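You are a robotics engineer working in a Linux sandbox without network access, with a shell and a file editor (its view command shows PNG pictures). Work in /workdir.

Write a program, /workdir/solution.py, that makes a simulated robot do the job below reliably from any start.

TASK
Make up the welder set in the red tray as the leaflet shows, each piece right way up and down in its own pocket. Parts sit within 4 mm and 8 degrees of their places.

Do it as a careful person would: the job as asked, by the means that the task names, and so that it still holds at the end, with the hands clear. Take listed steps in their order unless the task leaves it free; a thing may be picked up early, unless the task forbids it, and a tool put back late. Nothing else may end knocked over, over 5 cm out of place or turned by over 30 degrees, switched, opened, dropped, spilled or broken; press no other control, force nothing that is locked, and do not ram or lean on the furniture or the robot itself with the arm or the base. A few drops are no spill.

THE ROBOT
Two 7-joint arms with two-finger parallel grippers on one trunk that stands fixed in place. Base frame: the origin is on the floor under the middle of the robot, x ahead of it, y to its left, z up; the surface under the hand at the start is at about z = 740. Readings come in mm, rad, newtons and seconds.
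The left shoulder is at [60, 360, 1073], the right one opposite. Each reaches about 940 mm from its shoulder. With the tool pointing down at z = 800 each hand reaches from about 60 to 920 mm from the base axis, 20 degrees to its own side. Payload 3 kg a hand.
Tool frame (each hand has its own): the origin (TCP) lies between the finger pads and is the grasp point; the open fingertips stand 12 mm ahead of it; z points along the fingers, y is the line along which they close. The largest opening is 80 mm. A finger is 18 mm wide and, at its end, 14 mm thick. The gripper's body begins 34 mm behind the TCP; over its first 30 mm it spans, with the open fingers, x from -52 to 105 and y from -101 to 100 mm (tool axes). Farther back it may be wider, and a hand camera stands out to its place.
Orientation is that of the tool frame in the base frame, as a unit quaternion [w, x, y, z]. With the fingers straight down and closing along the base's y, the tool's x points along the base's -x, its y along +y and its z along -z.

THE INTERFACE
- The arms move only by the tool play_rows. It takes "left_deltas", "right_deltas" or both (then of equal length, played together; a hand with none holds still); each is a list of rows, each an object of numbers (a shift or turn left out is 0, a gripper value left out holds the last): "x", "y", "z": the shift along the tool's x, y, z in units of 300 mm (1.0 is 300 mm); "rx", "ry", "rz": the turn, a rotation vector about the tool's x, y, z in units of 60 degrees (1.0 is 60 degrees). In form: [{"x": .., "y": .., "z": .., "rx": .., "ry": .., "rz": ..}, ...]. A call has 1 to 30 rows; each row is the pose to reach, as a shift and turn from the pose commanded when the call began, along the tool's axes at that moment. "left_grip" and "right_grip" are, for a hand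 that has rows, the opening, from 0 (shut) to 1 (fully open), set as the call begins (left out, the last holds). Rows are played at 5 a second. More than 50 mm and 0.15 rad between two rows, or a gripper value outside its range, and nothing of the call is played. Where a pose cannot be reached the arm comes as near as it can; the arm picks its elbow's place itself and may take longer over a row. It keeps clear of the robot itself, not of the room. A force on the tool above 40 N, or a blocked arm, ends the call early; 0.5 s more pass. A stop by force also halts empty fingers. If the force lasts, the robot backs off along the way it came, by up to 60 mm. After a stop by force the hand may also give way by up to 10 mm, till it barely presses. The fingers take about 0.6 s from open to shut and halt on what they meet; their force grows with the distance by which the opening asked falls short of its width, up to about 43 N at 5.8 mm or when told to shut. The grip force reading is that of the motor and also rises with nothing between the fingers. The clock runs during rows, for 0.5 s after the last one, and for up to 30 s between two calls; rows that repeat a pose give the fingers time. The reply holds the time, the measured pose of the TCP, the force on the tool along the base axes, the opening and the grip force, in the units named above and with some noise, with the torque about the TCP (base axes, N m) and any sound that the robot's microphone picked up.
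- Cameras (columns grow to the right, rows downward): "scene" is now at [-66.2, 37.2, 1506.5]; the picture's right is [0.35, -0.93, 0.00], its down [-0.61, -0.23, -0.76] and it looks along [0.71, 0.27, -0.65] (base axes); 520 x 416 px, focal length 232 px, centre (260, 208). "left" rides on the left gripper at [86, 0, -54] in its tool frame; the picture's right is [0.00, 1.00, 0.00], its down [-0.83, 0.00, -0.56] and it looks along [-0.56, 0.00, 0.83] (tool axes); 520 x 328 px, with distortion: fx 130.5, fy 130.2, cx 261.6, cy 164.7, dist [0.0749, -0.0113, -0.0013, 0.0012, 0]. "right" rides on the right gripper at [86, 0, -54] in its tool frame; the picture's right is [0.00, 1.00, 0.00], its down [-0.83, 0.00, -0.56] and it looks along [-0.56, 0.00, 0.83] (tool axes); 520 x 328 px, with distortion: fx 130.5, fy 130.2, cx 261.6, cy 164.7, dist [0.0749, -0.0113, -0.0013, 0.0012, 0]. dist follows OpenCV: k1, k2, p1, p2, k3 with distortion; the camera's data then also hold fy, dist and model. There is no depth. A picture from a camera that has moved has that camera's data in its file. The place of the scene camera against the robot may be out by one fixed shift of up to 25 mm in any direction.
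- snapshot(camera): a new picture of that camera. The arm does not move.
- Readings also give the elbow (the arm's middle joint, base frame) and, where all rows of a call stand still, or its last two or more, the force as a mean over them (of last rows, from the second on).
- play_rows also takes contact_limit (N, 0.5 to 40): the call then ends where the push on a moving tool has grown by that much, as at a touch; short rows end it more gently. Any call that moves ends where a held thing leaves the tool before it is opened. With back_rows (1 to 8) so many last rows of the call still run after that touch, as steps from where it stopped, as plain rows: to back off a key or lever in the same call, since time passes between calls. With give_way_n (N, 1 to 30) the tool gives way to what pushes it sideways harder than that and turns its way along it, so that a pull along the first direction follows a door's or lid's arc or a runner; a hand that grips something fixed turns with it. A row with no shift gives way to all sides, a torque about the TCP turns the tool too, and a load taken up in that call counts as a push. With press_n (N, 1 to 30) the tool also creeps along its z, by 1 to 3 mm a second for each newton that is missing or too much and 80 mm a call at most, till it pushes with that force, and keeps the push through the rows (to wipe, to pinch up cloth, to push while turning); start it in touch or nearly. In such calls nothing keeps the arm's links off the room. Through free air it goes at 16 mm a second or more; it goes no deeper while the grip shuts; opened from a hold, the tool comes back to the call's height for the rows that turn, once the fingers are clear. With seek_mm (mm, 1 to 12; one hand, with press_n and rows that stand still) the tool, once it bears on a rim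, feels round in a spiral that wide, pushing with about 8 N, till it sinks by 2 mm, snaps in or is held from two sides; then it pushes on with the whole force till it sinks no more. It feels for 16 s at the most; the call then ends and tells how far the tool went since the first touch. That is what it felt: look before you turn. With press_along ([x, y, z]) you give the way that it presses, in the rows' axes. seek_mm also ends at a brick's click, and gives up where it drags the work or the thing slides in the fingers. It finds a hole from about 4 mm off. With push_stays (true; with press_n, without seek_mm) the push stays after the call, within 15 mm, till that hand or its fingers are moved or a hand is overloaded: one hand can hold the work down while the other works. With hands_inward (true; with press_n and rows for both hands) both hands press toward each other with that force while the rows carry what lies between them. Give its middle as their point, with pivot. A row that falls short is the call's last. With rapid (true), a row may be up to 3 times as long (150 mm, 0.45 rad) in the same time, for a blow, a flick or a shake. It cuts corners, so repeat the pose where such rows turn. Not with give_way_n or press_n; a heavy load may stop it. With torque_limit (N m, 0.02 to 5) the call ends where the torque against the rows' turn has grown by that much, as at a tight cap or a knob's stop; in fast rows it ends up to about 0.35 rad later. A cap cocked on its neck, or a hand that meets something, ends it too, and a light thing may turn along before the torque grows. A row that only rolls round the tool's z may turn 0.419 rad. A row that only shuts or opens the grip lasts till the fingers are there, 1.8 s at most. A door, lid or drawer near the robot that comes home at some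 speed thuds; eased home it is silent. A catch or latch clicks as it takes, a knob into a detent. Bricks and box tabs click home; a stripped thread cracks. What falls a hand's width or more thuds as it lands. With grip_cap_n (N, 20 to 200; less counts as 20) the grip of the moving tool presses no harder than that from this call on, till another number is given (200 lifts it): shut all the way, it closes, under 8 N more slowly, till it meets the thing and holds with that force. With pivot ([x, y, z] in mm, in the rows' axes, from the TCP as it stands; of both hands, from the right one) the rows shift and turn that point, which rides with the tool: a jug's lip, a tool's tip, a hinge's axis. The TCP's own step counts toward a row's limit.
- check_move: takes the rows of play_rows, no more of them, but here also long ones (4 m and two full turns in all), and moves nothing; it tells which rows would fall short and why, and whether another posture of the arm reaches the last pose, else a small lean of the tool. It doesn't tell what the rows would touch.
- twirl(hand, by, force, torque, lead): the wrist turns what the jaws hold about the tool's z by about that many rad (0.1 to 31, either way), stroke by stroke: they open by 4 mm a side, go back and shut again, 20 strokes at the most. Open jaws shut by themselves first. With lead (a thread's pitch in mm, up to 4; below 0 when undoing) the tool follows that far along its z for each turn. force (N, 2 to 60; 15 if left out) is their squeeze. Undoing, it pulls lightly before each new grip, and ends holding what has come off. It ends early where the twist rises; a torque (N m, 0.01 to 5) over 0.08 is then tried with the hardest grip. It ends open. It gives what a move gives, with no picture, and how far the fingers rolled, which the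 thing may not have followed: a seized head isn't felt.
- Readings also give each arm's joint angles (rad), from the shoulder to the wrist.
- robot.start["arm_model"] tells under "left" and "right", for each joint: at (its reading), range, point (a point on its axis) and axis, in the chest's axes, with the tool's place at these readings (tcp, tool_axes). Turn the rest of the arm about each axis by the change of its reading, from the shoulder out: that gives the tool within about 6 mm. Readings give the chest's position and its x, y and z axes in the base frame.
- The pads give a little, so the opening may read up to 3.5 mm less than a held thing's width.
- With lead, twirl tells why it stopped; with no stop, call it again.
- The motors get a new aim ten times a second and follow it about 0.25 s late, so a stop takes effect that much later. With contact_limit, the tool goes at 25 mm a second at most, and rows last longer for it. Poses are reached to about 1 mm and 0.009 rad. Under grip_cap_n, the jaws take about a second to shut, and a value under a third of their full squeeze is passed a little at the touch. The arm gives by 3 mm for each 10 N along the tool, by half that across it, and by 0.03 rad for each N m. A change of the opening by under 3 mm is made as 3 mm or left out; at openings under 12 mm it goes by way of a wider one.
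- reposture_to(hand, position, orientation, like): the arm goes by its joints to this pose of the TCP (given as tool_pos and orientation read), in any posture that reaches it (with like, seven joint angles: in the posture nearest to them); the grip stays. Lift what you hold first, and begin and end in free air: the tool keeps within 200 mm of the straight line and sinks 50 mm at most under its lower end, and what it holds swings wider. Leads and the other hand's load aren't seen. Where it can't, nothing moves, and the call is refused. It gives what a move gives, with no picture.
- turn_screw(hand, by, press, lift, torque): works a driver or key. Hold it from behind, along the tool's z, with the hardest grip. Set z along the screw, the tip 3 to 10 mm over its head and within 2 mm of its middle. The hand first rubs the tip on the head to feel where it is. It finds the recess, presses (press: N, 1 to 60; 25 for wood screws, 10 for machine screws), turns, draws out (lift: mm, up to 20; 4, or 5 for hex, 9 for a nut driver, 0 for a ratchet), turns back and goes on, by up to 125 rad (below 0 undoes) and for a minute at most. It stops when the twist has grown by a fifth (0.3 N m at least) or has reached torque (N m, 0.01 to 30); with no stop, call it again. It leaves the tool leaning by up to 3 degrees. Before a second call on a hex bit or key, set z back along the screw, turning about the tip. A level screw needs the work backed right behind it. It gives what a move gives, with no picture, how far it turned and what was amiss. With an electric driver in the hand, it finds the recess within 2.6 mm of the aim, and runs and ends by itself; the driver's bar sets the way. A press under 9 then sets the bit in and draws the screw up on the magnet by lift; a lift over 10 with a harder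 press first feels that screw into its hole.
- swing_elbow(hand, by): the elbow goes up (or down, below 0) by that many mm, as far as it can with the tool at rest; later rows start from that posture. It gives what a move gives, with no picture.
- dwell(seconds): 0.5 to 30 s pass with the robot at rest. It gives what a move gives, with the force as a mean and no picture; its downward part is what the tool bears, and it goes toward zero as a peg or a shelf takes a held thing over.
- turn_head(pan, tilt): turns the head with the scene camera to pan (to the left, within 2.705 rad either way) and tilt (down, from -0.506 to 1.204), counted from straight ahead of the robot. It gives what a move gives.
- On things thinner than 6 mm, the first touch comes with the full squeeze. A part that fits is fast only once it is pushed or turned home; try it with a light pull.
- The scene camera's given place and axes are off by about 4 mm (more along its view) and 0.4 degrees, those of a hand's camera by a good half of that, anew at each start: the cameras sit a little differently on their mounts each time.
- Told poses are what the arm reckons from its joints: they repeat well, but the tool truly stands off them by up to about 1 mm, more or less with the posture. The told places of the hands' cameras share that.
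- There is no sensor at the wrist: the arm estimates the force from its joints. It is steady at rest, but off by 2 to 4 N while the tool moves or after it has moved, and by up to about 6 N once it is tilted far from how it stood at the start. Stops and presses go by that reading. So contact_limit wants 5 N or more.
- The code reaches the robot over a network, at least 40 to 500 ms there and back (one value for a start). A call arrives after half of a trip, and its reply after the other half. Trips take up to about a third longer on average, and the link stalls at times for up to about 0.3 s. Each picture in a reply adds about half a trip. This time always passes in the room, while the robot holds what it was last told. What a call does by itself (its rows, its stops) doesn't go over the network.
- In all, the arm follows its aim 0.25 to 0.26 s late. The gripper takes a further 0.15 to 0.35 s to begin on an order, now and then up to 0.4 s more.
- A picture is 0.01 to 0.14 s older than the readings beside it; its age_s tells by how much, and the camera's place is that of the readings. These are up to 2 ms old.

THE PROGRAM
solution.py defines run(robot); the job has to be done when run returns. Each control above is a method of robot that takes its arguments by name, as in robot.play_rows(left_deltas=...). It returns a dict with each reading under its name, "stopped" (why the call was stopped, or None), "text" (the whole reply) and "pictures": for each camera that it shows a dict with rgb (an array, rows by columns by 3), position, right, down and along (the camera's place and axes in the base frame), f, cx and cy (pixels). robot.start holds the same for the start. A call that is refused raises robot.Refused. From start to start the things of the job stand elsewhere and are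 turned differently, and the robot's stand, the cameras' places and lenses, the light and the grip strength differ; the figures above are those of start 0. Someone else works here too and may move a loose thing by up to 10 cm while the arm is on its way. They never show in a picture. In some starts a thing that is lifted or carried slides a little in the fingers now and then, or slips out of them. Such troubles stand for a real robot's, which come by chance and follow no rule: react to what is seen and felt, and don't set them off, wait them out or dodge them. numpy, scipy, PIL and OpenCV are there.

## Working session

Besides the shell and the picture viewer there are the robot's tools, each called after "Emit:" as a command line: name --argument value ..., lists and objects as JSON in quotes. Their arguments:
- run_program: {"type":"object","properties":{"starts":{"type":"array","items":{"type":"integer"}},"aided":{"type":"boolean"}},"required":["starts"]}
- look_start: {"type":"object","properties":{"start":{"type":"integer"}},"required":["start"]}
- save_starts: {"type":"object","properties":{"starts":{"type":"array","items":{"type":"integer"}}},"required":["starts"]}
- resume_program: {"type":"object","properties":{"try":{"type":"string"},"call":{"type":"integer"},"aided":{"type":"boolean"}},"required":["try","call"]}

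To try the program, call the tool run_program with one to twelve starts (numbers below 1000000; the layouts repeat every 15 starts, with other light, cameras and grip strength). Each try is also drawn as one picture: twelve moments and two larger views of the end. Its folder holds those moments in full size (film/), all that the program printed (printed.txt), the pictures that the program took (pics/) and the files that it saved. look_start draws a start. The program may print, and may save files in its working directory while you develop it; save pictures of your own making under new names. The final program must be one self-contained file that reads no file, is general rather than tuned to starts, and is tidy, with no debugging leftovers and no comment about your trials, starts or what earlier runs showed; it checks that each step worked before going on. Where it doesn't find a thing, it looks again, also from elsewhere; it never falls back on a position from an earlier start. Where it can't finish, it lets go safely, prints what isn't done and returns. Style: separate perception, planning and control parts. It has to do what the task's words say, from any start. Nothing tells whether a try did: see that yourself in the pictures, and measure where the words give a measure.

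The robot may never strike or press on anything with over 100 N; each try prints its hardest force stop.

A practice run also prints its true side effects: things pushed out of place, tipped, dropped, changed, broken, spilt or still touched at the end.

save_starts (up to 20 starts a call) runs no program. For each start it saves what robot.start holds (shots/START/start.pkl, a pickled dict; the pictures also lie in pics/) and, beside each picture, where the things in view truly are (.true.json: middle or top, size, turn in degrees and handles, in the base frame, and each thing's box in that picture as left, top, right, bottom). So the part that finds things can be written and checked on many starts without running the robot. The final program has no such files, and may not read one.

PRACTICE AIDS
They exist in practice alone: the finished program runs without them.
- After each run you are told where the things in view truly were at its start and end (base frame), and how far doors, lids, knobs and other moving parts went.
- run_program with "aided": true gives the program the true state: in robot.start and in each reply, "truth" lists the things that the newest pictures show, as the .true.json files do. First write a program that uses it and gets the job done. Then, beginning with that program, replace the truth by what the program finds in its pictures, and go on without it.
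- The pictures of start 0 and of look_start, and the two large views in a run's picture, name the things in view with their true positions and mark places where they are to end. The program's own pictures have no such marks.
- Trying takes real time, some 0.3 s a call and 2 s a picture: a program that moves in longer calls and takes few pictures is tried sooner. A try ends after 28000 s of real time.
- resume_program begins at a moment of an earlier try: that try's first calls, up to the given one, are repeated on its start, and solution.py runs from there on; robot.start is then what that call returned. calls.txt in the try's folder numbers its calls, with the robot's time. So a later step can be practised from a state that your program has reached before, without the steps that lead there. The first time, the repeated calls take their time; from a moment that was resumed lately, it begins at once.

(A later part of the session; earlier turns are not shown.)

```bash
cd /workdir; ls; ls dev src; wc -l src/*.py
```

```text
__pycache__
dev
pics
runs
shots
solution.py
src
start0
v
dev:
ba_tray.py
base.py
base2.py
build.sh
cal.pkl
cam0.py
cases.py
collect.py
e1.py
e2.py
e3.py
e4.py
e5.py
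e6.py
e7.py
e8.py
ed.py
events.py
helderr.py
hook.py
inhand.py
inject.py
layouts.py
lib.py
mk.py
mk.sh
mont.py
mount.py
pairs.py
seats.py
seeks.py
sf1.py
sf2.py
sf3.py
shapefit.py
slips.py
src_v1
src_v2
story.sh
t_checks.py
t_find.py
t_hand.py
t_lab.py
t_o.py
t_plan.py
t_seated.py
t_slide.py
t_sp.py
t_stray.py
t_w.py
tr.sh
truths.pkl
two.sh
world0.pkl
world1.pkl
world10.pkl
world11.pkl
world12.pkl
world13.pkl
world14.pkl
world2.pkl
world3.pkl
world4.pkl
world5.pkl
world6.pkl
world7.pkl
world8.pkl
world9.pkl

src:
00_geometry.py
10_set.py
20_view.py
25_find.py
26_stray.py
27_check.py
30_plan.py
40_control.py
50_job.py
  112 src/00_geometry.py
  174 src/10_set.py
  304 src/20_view.py
  305 src/25_find.py
  108 src/26_stray.py
   90 src/27_check.py
  313 src/30_plan.py
  151 src/40_control.py
  320 src/50_job.py
 1877 total
```

```bash
cd /workdir; cat src/00_geometry.py src/10_set.py
```

```text
"""Makes up the welder set in its moulded tray, in the leaflet's order.

The left arm does the work, guided by its hand camera; the right arm stands aside.
Lengths are in mm, angles in rad, and poses are 4 x 4 matrices in the base frame.

Parts of this file: geometry, the set, perception, planning, control, the job.
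"""

from contextlib import suppress
from dataclasses import dataclass
from functools import cached_property, lru_cache
from itertools import product

import cv2
import numpy as np
from scipy import ndimage
from scipy.optimize import linear_sum_assignment
from scipy.spatial import ConvexHull
from scipy.spatial.transform import Rotation

# ======================================================================================
# Geometry
# ======================================================================================

DEG = np.pi / 180
TABLE_Z = 740.0


def shift(x=0.0, y=0.0, z=0.0):
    pose = np.eye(4)
    pose[:3, 3] = x, y, z
    return pose


def turn(x=0.0, y=0.0, z=0.0):
    """The turn by a rotation vector."""
    pose = np.eye(4)
    pose[:3, :3] = cv2.Rodrigues(np.array([x, y, z], float))[0]
    return pose


def step(twist):
    """The pose given by three shifts and a rotation vector."""
    return shift(*twist[:3]) @ turn(*twist[3:])


def posed(axes, positions):
    poses = np.tile(np.eye(4), positions.shape[:-1] + (1, 1))
    poses[..., :3, :3], poses[..., :3, 3] = axes, positions
    return poses


def twist_of(pose):
    return np.r_[pose[:3, 3], Rotation.from_matrix(pose[:3, :3]).as_rotvec()]


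def inverse(pose):
    return np.linalg.inv(pose)


def apply(pose, points):
    return np.asarray(points, float) @ pose[:3, :3].T + pose[:3, 3]


def on_table(x, y, yaw=0.0):
    return shift(x, y, TABLE_Z) @ turn(z=yaw)


def yaw_of(pose):
    return np.arctan2(pose[1, 0], pose[0, 0])


def tilt_of(pose):
    return np.arccos(np.clip(pose[2, 2], -1, 1))


def wrap(angle):
    return (angle + np.pi) % (2 * np.pi) - np.pi


def distance(a, b):
    return np.linalg.norm(a[:3, 3] - b[:3, 3])


def angle_between(a, b):
    return np.linalg.norm(twist_of(inverse(a) @ b)[3:])


def circle(radius, z, x=0.0, y=0.0, corners=32):
    angles = (np.arange(corners) + 0.5) * 2 * np.pi / corners
    return np.c_[x + radius * np.cos(angles), y + radius * np.sin(angles), np.full(corners, z)]


def lathe(*profile):
    """The corners of a convex turned body from its (radius, z) pairs."""
    return np.vstack([circle(radius, z) for radius, z in profile])


def box(xs, ys, zs):
    return np.array(list(product(xs, ys, zs)), float)


def pierce(body, origins, directions):
    """How far along each ray it enters a convex body; infinite where it passes by."""
    planes = np.unique(ConvexHull(body).equations.round(6), axis=0)
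    rates = directions @ planes[:, :3].T
    rates = np.where(abs(rates) < 1e-9, 1e-9, rates)
    crossings = -(origins @ planes[:, :3].T + planes[:, 3]) / rates
    entry = np.where(rates < 0, crossings, -np.inf).max(axis=1)
    return np.where(entry <= np.where(rates > 0, crossings, np.inf).min(axis=1), entry, np.inf)


# ======================================================================================
# The set: shapes of the tray, the pieces and the leaflet, and what goes where
# ======================================================================================

# Mixes of the white-balanced red, green and blue that rise on leaving a colour.
CONTRAST = {
    "dark": (1.0, 0.0, 0.0),
    "hole": (0.0, 1.0, 0.0),
    "red": (-1.0, 1.0, 0.0),
    "green": (1.0, -1.0, 0.0),
    "blue": (1.0, 0.0, -1.0),
    "yellow": (0.0, -1.0, 1.0),
    "light": (0.0, 0.0, -1.0),
    "paper": (1.5, 0.0, -1.5),
}


@dataclass(eq=False)
class Outline:
    """Convex bodies of one colour whose common silhouette shows as an edge.

    A mark is flat, faces along `facing` and shows from that side only.
    """
    colour: str
    bodies: list
    facing: tuple = None


@dataclass(eq=False)
class Shape:
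    """A rigid thing, its origin under its middle. The first outline is the main one."""
    outlines: list
    others: tuple = ()              # bodies that are not looked for
    period: float = 2 * np.pi       # the turn after which it looks the same; 0 if it is round

    @property
    def bodies(self):
        solid = [outline for outline in self.outlines if outline.facing is None]
        return [body for outline in solid for body in outline.bodies] + list(self.others)

    def bodies_at(self, pose):
        return [apply(pose, body) for body in self.bodies]


@dataclass(eq=False)
class Piece:
    name: str
    kind: str
    shape: Shape
    pocket: tuple       # its middle, in the tray's frame
    depth: float        # of the pocket
    width: float        # between the fingers, which close along its x
    grip: tuple         # the point between the pads
    bite: float         # how far the fingertips reach beyond that point
    top: float          # height of the faces that the pads hold
    leeway: float = 0   # how far along its y the grip may be moved
    ledge: float = 0    # height of a wider part that the fingertips have to stay above

    @cached_property
    def corners(self):
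        return np.vstack(self.shape.bodies)

    @cached_property
    def middle(self):
        return np.array([0, 0, self.shape.outlines[0].bodies[-1][:, 2].max() / 2])

    @cached_property
    def radius(self):
        return np.hypot(*self.corners.T[:2]).max()


UP = (0.0, 0.0, 1.0)
TRAY_TOP = 24.0
DIE_SIZES = {20: (-134, 28), 25: (-80, 30), 32: (-18, 33), 40: (52, 36)}


def socket_die(size):
    x, height = DIE_SIZES[size]
    radius = size / 2 + 6
    cup = lathe((radius - 0.4, 0), (radius, height - 1), (radius - 1, height))
    shape = Shape([Outline("dark", [cup]), Outline("dark", [circle(size / 2 + 1, height)], UP)],
                  period=0)
    return Piece(f"{size} mm socket die", "die", shape, (x, -27), 12, 2 * radius, (0, 0, 23), 8,
                 height)


def spigot_die(size):
    x, height = DIE_SIZES[size]
    radius, height = size / 2, height + 2
    flange = lathe((radius + 3, 0.3), (radius + 3, 8))
    plug = lathe((radius, 8), (radius - 0.4, height - 1), (radius - 1.2, height))
    shape = Shape([Outline("dark", [flange, plug]), Outline("dark", [circle(6.7, height)], UP)],
                  period=0)
    return Piece(f"{size} mm spigot die", "die", shape, (x, -87), 10, size, (0, 0, 22), 8, height,
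                 ledge=11.5)


def tape_measure():
    case = lathe((24.7, 0), (26, 2), (26, 20), (25.3, 22))
    shape = Shape([Outline("blue", [case]), Outline("light", [circle(10.3, 22)], UP)], period=0)
    return Piece("tape measure", "tape", shape, (-108, 28), 10, 52, (0, 0, 18), 7, 21)


def wax_marker():
    section = circle(8 / np.cos(np.pi / 8), 0, corners=8)

    def length(*profile):
        return np.array([(x * scale, y, z * scale + 8) for x, z, _ in section
                         for y, scale in profile])

    ends = [length((end * 9.3, 1), (end * 47.3, 1), (end * 49, 0.8)) for end in (-1, 1)]
    shape = Shape([Outline("yellow", ends)], (length((-8, 0.9), (8, 0.9)),), np.pi)
    return Piece("wax marker", "marker", shape, (149, -62), 7, 16, (0, 0, 10), 3.5, 11.3, 30)


def welder_stand():
    horns = [np.array([(side * x, end * y, z) for y in (45.5, 48)
                       for x, z in ((5.6, 22), (19.7, 22), (19.6, 38), (14.2, 38))])
             for side, end in product((-1, 1), repeat=2)]
    trough = box((-19.8, 19.8), (-48, 48), (0, 22.4))
    shape = Shape([Outline("dark", [trough] + horns)], period=np.pi)
    return Piece("welder stand", "stand", shape, (112, -62), 14, 40, (0, 0, 22), 7, 22, 28)


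def pipe_welder():
    housing = np.array([(x, y, z) for z in (0.3, 42)
                        for x, y in ((-52.6, -45.7), (-5.5, -46.6), (-5.5, 51.9), (-52.6, 49.5))])
    foot = box((-55.7, -46.5), (-51.9, 0.4), (0.3, 42))
    handle = np.array([(x, y + 24.8, z + 21)
                       for radius, x in ((17.3, -6), (17.3, 108), (13.8, 116.4), (7.8, 120.4))
                       for y, z, _ in circle(radius, 0, corners=16)])
    blade = np.array([(x, 24.6 + side * y, z) for z in (12, 30) for side in (-1, 1)
                      for x, y in ((-144.6, 10), (-142.6, 14.6), (-138, 16.5), (-73, 18.4))])
    screws = [circle(3.7, 42, x, y, 12) for x, y in ((-26, 46.1), (-40.2, -39.9), (-11.2, -40.8))]
    bores = [circle(4, 30, x, 24.6, 12) for x in (-128.8, -102.9)]
    dial = circle(11.6, 43.1, -25.7, -3.6)
    knob = box((-29.5, -22), (-14, 7), (43, 56))
    collar = box((-73, -52), (3, 46), (3, 39))
    grille = box((-61, -55), (-50, 0), (0, 39))
    cord = box((8, 135), (-47, -12), (0, 25))
    lead = box((121, 144.5), (-30, 29), (10, 26))
    shape = Shape([Outline("green", [housing, foot, handle]), Outline("light", [blade]),
                   Outline("hole", screws + bores + [dial], UP)],
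                  (knob, collar, grille, cord, lead))
    return Piece("pipe welder", "welder", shape, (0.7, 59.1), 16, 58.5, (-34, -13, 37.5), 8, 42)


PIECES = ([socket_die(size) for size in DIE_SIZES] + [spigot_die(size) for size in DIE_SIZES]
          + [tape_measure(), wax_marker(), welder_stand(), pipe_welder()])


def pockets():
    """The outline and depth of each pocket; the welder's is made of several."""
    wells = [(circle(np.hypot(*piece.shape.bodies[0].T[:2]).max() + 0.8, TRAY_TOP, *piece.pocket),
              piece.depth) for piece in PIECES if piece.kind in ("die", "tape")]
    return wells + [(box(xs, ys, (TRAY_TOP,)), depth) for xs, ys, depth in (
        ((91.2, 132.8), (-110.7, -13.3), 14), ((139.9, 158.1), (-111.9, -12.1), 7),
        ((-145.0, -60.0), (64.4, 103.6), 16), ((-74.5, -2.9), (57.7, 112.0), 16),
        ((-66.5, -2.9), (6.2, 70.0), 16), ((-10.0, 146.4), (10.6, 103.2), 16))]


POCKETS = pockets()
TRAY = Shape([Outline("red", [np.vstack([circle(6, z, x, y, 12) for x, y, z in
                                         product((-159, 159), (-119, 119), (0, TRAY_TOP))])]),
              Outline("dark", [rim for rim, _ in POCKETS], UP)])
LEAFLET = Shape([Outline("paper", [np.array([(x, y, z) for x in (-210, 210)
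                                             for y, z in ((-96, 0), (57, 265), (96, 0))])])])


def seat(piece, tray):
    """The pose of a piece that is down in its pocket."""
    return tray @ shift(*piece.pocket, TRAY_TOP - piece.depth)
```

```bash
cd /workdir; cat src/20_view.py
```

```text
# ======================================================================================
# Perception, 1: pictures, and fitting a shape's edges to them
# ======================================================================================

COLOURS = ("paper", "table", "red", "green", "blue", "yellow", "dark")


def told_pose(picture):
    axes = np.array([picture[axis] for axis in ("right", "down", "along")], float).T
    return posed(Rotation.from_matrix(axes).as_matrix(), np.array(picture["position"]))


class Camera:
    """What is learnt about the hand camera while the program runs."""

    def __init__(self, mount):
        self.mount = mount              # its told pose in the tool's frame
        self.correction = np.eye(4)     # from its told pose to its true one
        self.slack = 6.0                # how far that may still be out
        self.table_colour = np.ones(3)


@lru_cache(maxsize=2)
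def pixel_rays(rows, columns, focal, centre, distortion):
    """The direction in the camera's axes along which each pixel looks."""
    pixels = np.mgrid[:columns, :rows].T.reshape(-1, 1, 2).astype(float)
    matrix = np.array([(focal[0], 0, centre[0]), (0, focal[1], centre[1]), (0, 0, 1)])
    flat = cv2.undistortPoints(pixels, matrix, np.array(distortion)).reshape(rows, columns, 2)
    return np.dstack([flat, np.ones((rows, columns))]).astype(np.float32)


class View:
    """One picture of the hand camera, with the pose and opening of the hand."""

    def __init__(self, picture, camera, opening):
        self.camera, self.opening = camera, opening
        self.rgb = cv2.GaussianBlur(np.asarray(picture["rgb"], np.float32), (0, 0), 0.6)
        self.focal = (picture["f"], picture.get("fy", picture["f"]))
        self.centre = (picture["cx"] - 0.5, picture["cy"] - 0.5)
        self.distortion = tuple(picture.get("dist", np.zeros(5)))
        self.told = told_pose(picture)
        self.tool = self.told @ inverse(camera.mount)

    @property
    def pose(self):
        return self.told @ self.camera.correction

    @property
    def rays(self):
        return pixel_rays(*self.rgb.shape[:2], self.focal, self.centre, self.distortion)

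    @cached_property
    def clear(self):
        """The pixels that are off the picture's border and do not show the gripper."""
        mount = self.camera.mount @ self.camera.correction
        rays = self.rays @ mount[:3, :3].T
        slopes = rays[..., 1:] / np.minimum(rays[..., :1], -1e-3)
        margin = 1.5 + self.camera.slack
        hidden = np.zeros(rays.shape[:2], bool)
        for x in (9.0, 3.0, -3.0, -9.0):
            y, z = np.moveaxis(mount[1:3, 3] + slopes * (x - mount[0, 3]), -1, 0)
            outward = abs(y) - self.opening / 2
            thickness = 14 + 12 * np.clip((-z - 4) / 17, 0, 1)
            hidden |= (z < 11 + margin) & (outward > -margin) & (outward < thickness + margin)
            hidden |= z < -32 + margin
        return np.pad(~hidden[4:-4, 4:-4], 4)

    @cached_property
    def labels(self):
        """For each pixel the number of its colour in COLOURS, or -1 where it is not clear."""
        red, green, blue = np.moveaxis((self.rgb + 2) / self.camera.table_colour, -1, 0)
        tests = {
            "red": red > 1.6 * green,
            "green": (green > 1.8 * red) & (green > 1.2 * blue),
            "blue": (blue > 2.4 * red) & (blue > 0.5),
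            "yellow": (green > 1.7 * blue) & (green > 0.5),
            "dark": (green < 0.33) | ((green < 0.85) & (blue > 1.17 * red)),
            "table": (abs(np.log(blue / red) - 0.02) < 0.24) & (abs(np.log(green / red)) < 0.16),
        }
        labels = np.select(list(tests.values()), [COLOURS.index(name) for name in tests], 0)
        return np.where(self.clear, labels, -1).astype(np.int8)

    @cached_property
    def bare(self):
        """The pixels that surely show the table."""
        return ndimage.binary_erosion(self.labels == COLOURS.index("table"), np.ones((3, 3)))

    def forget_masks(self):
        for name in ("clear", "labels", "bare"):
            self.__dict__.pop(name, None)

    def project(self, points):
        """Pixels of points; those far outside the lens's field land outside the picture."""
        local = apply(inverse(self.pose), points)
        x, y = (local[:, :2] / np.maximum(local[:, 2:], 1e-3)).T
        k1, k2, p1, p2, k3 = self.distortion
        r2 = np.minimum(x * x + y * y, 5.0)
        gain = 1 + r2 * (k1 + r2 * (k2 + r2 * k3))
        bent = np.c_[x * gain + 2 * p1 * x * y + p2 * (r2 + 2 * x * x),
                     y * gain + 2 * p2 * x * y + p1 * (r2 + 2 * y * y)]
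        return np.where(r2[:, None] < 5.0, bent * self.focal + self.centre, -1e3)

    def read(self, image, points):
        """An image's values at the pixels nearest to points."""
        last = np.array(image.shape[1::-1]) - 1
        columns, rows = np.clip(self.project(points) + 0.5, 0, last).astype(int).T
        return image[rows, columns]

    def colours(self, pixels):
        """White-balanced colours at pixels; the table is about (1, 1, 1)."""
        rows, columns = pixels[..., 1], pixels[..., 0]
        planes = [ndimage.map_coordinates(self.rgb[..., k], [rows, columns], order=1,
                                          mode="nearest") for k in range(3)]
        return np.stack(planes, -1) / self.camera.table_colour

    def sees(self, points, covers=(), backdrops=True):
        """Which points are in the picture, clear of the gripper and of the given bodies.

        Bodies behind the points count too, unless `backdrops` is false.
        """
        seen = self.read(self.clear, points)
        for body in covers:
            if seen.any() and bounds_meet(self, points, body):
                hidden = self.overlaps(points, body, 1.5)
                seen &= ~(hidden & (backdrops | (self.ranges(points) > self.ranges(body).min())))
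        return seen

    def cover(self, bodies):
        """The pixels within the silhouettes of convex bodies."""
        mask = np.zeros(self.rgb.shape[:2], np.uint8)
        for body in bodies:
            if len(body) < 20:
                body = np.vstack([body + share * (body - other) for other in body
                                  for share in (-0.1, -0.3, -0.5)])
            pixels = self.project(body)
            pixels = pixels[pixels[:, 0] > -999].round().astype(np.int32)
            if len(pixels):
                cv2.fillConvexPoly(mask, cv2.convexHull(pixels), 1)
        return mask > 0

    def ranges(self, points):
        return np.linalg.norm(points - self.pose[:3, 3], axis=1)

    def flatten(self, points):
        """Central projection onto a level plane, where silhouettes are easy to find."""
        rays = points - self.pose[:3, 3]
        drop = np.maximum(-rays[:, 2:], 5.0)
        return rays[:, :2] / drop, drop[:, 0]

    def silhouette(self, body):
        """Indices of a convex body's corners along its silhouette, anticlockwise from above."""
        return cv2.convexHull(self.flatten(body)[0].astype(np.float32), returnPoints=False)[:, 0]

    def overlaps(self, points, body, margin):
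        """Which points lie within the margin of a convex body's silhouette."""
        corners = self.flatten(body)[0][self.silhouette(body)]
        sides = np.roll(corners, -1, axis=0) - corners
        normals = sides[:, ::-1] * (1, -1) / (np.linalg.norm(sides, axis=1)[:, None] + 1e-12)
        flat, drop = self.flatten(points)
        beyond = flat @ normals.T - np.sum(corners * normals, axis=1)
        return beyond.max(axis=1, initial=-np.inf) * drop < margin


@dataclass
class Edges:
    """Edge measurements along a shape's outline."""
    points: np.ndarray      # on the shape
    slopes: np.ndarray      # pixels that the edge moves outward for each mm a point moves
    misses: np.ndarray      # pixels that the picture's edge lies further out
    found: np.ndarray       # whether the picture has an edge there at all


def outline_points(view, outline, pose):
    """Points along an outline's silhouette, and the direction it runs in at each."""
    bodies = [apply(pose, body) for body in outline.bodies]
    eye = view.pose[:3, 3]
    points, tangents = [], []
    for body in bodies:
        corners = body[view.silhouette(body)]
        sides = np.roll(corners, -1, axis=0) - corners
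        marks = np.r_[0, np.cumsum(np.linalg.norm(np.cross(sides, eye - corners), axis=1)
                                   / np.sum((eye - corners) ** 2, axis=1))] * view.focal[0]
        count = int(np.clip(marks[-1] / 2.0, 10, 250))
        places = (np.arange(count) + 0.5) * marks[-1] / count
        side = np.searchsorted(marks, places) - 1
        share = (places - marks[side]) / (marks[side + 1] - marks[side])
        along = corners[side] + sides[side] * share[:, None]
        keep = np.ones(count, bool)
        for other in bodies:
            if other is not body and bounds_meet(view, body, other):
                keep &= ~view.overlaps(along, other, 0.5)
        if outline.facing is not None:
            sight = eye - along
            keep &= sight @ (pose[:3, :3] @ outline.facing) > 0.3 * np.linalg.norm(sight, axis=1)
        points.append(along[keep])
        tangents.append(sides[side][keep])
    tangents = np.vstack(tangents)
    return np.vstack(points), tangents / np.linalg.norm(tangents, axis=1)[:, None]


def bounds_meet(view, a, b):
    a, b = view.flatten(a)[0], view.flatten(b)[0]
    return np.all(a.min(axis=0) <= b.max(axis=0)) and np.all(b.min(axis=0) <= a.max(axis=0))


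def measure_edges(view, shape, pose, reach, covers=(), floor=-np.inf):
    """Looks for each outline of a shape within `reach` pixels of where the pose puts it."""
    places = np.arange(-reach - 0.5, reach + 0.51, 0.5)
    offsets = places[1:-1]
    parts = []
    for outline in shape.outlines:
        points, tangents = outline_points(view, outline, pose)
        seen = view.sees(points, covers, outline.facing is None) & (points[:, 2] > floor)
        for body in shape.others:
            seen[seen] = ~view.overlaps(points[seen], apply(pose, body), 0.0)
        points, tangents = points[seen], tangents[seen]
        pixels = view.project(points)
        jacobian = np.stack([view.project(points + 0.01 * axis) - pixels
                             for axis in np.eye(3)], axis=2) / 0.01
        along = np.einsum("nij,nj->ni", jacobian, tangents)
        normals = along[:, ::-1] * (-1, 1) / (np.linalg.norm(along, axis=1)[:, None] + 1e-12)
        profiles = view.colours(pixels[:, None] + normals[:, None] * places[:, None])
        profiles = profiles @ CONTRAST[outline.colour]
        rise = profiles[:, 2:] - profiles[:, :-2]
        peaks = (rise[:, 1:-1] >= rise[:, :-2]) & (rise[:, 1:-1] > rise[:, 2:])
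        merit = peaks * rise[:, 1:-1] * np.exp(-0.5 * (offsets[1:-1] / reach) ** 2)
        best = merit.argmax(axis=1) + 1
        before, peak, after = (rise[np.arange(len(best)), best + k] for k in (-1, 0, 1))
        fine = np.clip(0.25 * (after - before) / np.maximum(2 * peak - before - after, 1e-6),
                       -0.25, 0.25)
        parts.append((points, np.einsum("ni,nij->nj", normals, jacobian), offsets[best] + fine,
                      merit.max(axis=1) > 0.035))
    return Edges(*(np.concatenate(column) for column in zip(*parts)))


def edge_equations(edges, frame):
    """How each edge moves when its point moves by a twist in the axes of a frame."""
    levers = edges.points - frame[:3, 3]
    return np.c_[edges.slopes @ frame[:3, :3], np.cross(levers, edges.slopes) @ frame[:3, :3]]


def solve_robustly(equations, misses, spread, offset, scale):
    """The step that best closes the misses, with outliers played down and a prior."""
    change = np.zeros(len(spread))
    prior = 1 / np.maximum(spread, 1e-7) ** 2
    for _ in range(5):
        weights = 1 / (1 + ((misses - equations @ change) / scale) ** 2)
        weighted = equations.T * weights
        change = np.linalg.solve(weighted @ equations + np.diag(prior),
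                                 weighted @ misses - prior * offset)
    return change


@dataclass
class Fit:
    pose: np.ndarray
    score: float        # the share of the outline in view that has an edge right on it
    count: int          # of outline points in view


LYING_FLAT = np.array([30, 30, 0, 0, 0, 0.5])


def fit_shape(shape, views, pose, spread=LYING_FLAT, reach=6.0, frame=None, covers=(),
              floor=-np.inf):
    """Moves a shape, by twists in the axes of `frame`, until its edges meet the pictures'.

    `spread` tells how far each of the six may go; the frame is level and at the shape
    unless given.
    """
    frame = shift(*pose[:3, 3]) if frame is None else frame
    twist, fitted = np.zeros(6), pose
    for span in np.geomspace(reach, 2.0, 3).round().tolist() + [2.0, 2.0]:
        edges = [measure_edges(view, shape, fitted, span, covers, floor) for view in views]
        moved = shift(*frame[:3, :3] @ twist[:3]) @ frame
        equations = np.vstack([edge_equations(e, moved)[e.found] for e in edges])
        misses = np.concatenate([e.misses[e.found] for e in edges])
        change = solve_robustly(equations, misses, spread, twist, span / 5)
        twist += change
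        fitted = frame @ step(twist) @ inverse(frame) @ pose
    count = sum(len(e.found) for e in edges)
    score = np.sum(np.exp(-0.5 * ((misses - equations @ change) / 0.6) ** 2)) / max(count, 1)
    return Fit(fitted, score, count)


def calibrate(camera, views, tray, covers=()):
    """Finds the camera's true place on the hand from views of the tray; gives the tray's pose."""
    spread = np.array([5, 5, 5, 0.01, 0.01, 0.01, 30, 30, 1.0, 0, 0, 0.5])
    for span in (5.0, 3.0, 2.0, 2.0):
        edges = [measure_edges(view, TRAY, tray, span, covers) for view in views]
        equations = np.vstack([
            np.c_[-edge_equations(e, view.pose), edge_equations(e, tray)][e.found]
            for e, view in zip(edges, views)])
        misses = np.concatenate([e.misses[e.found] for e in edges])
        offset = np.r_[twist_of(camera.correction), 0, 0, tray[2, 3] - TABLE_Z, 0, 0, 0]
        change = solve_robustly(equations, misses, spread, offset, span / 5)
        camera.correction = camera.correction @ step(change[:6])
        tray = tray @ step(change[6:])
    camera.slack = 1.0
    for view in views:
        view.forget_masks()
    return tray
```

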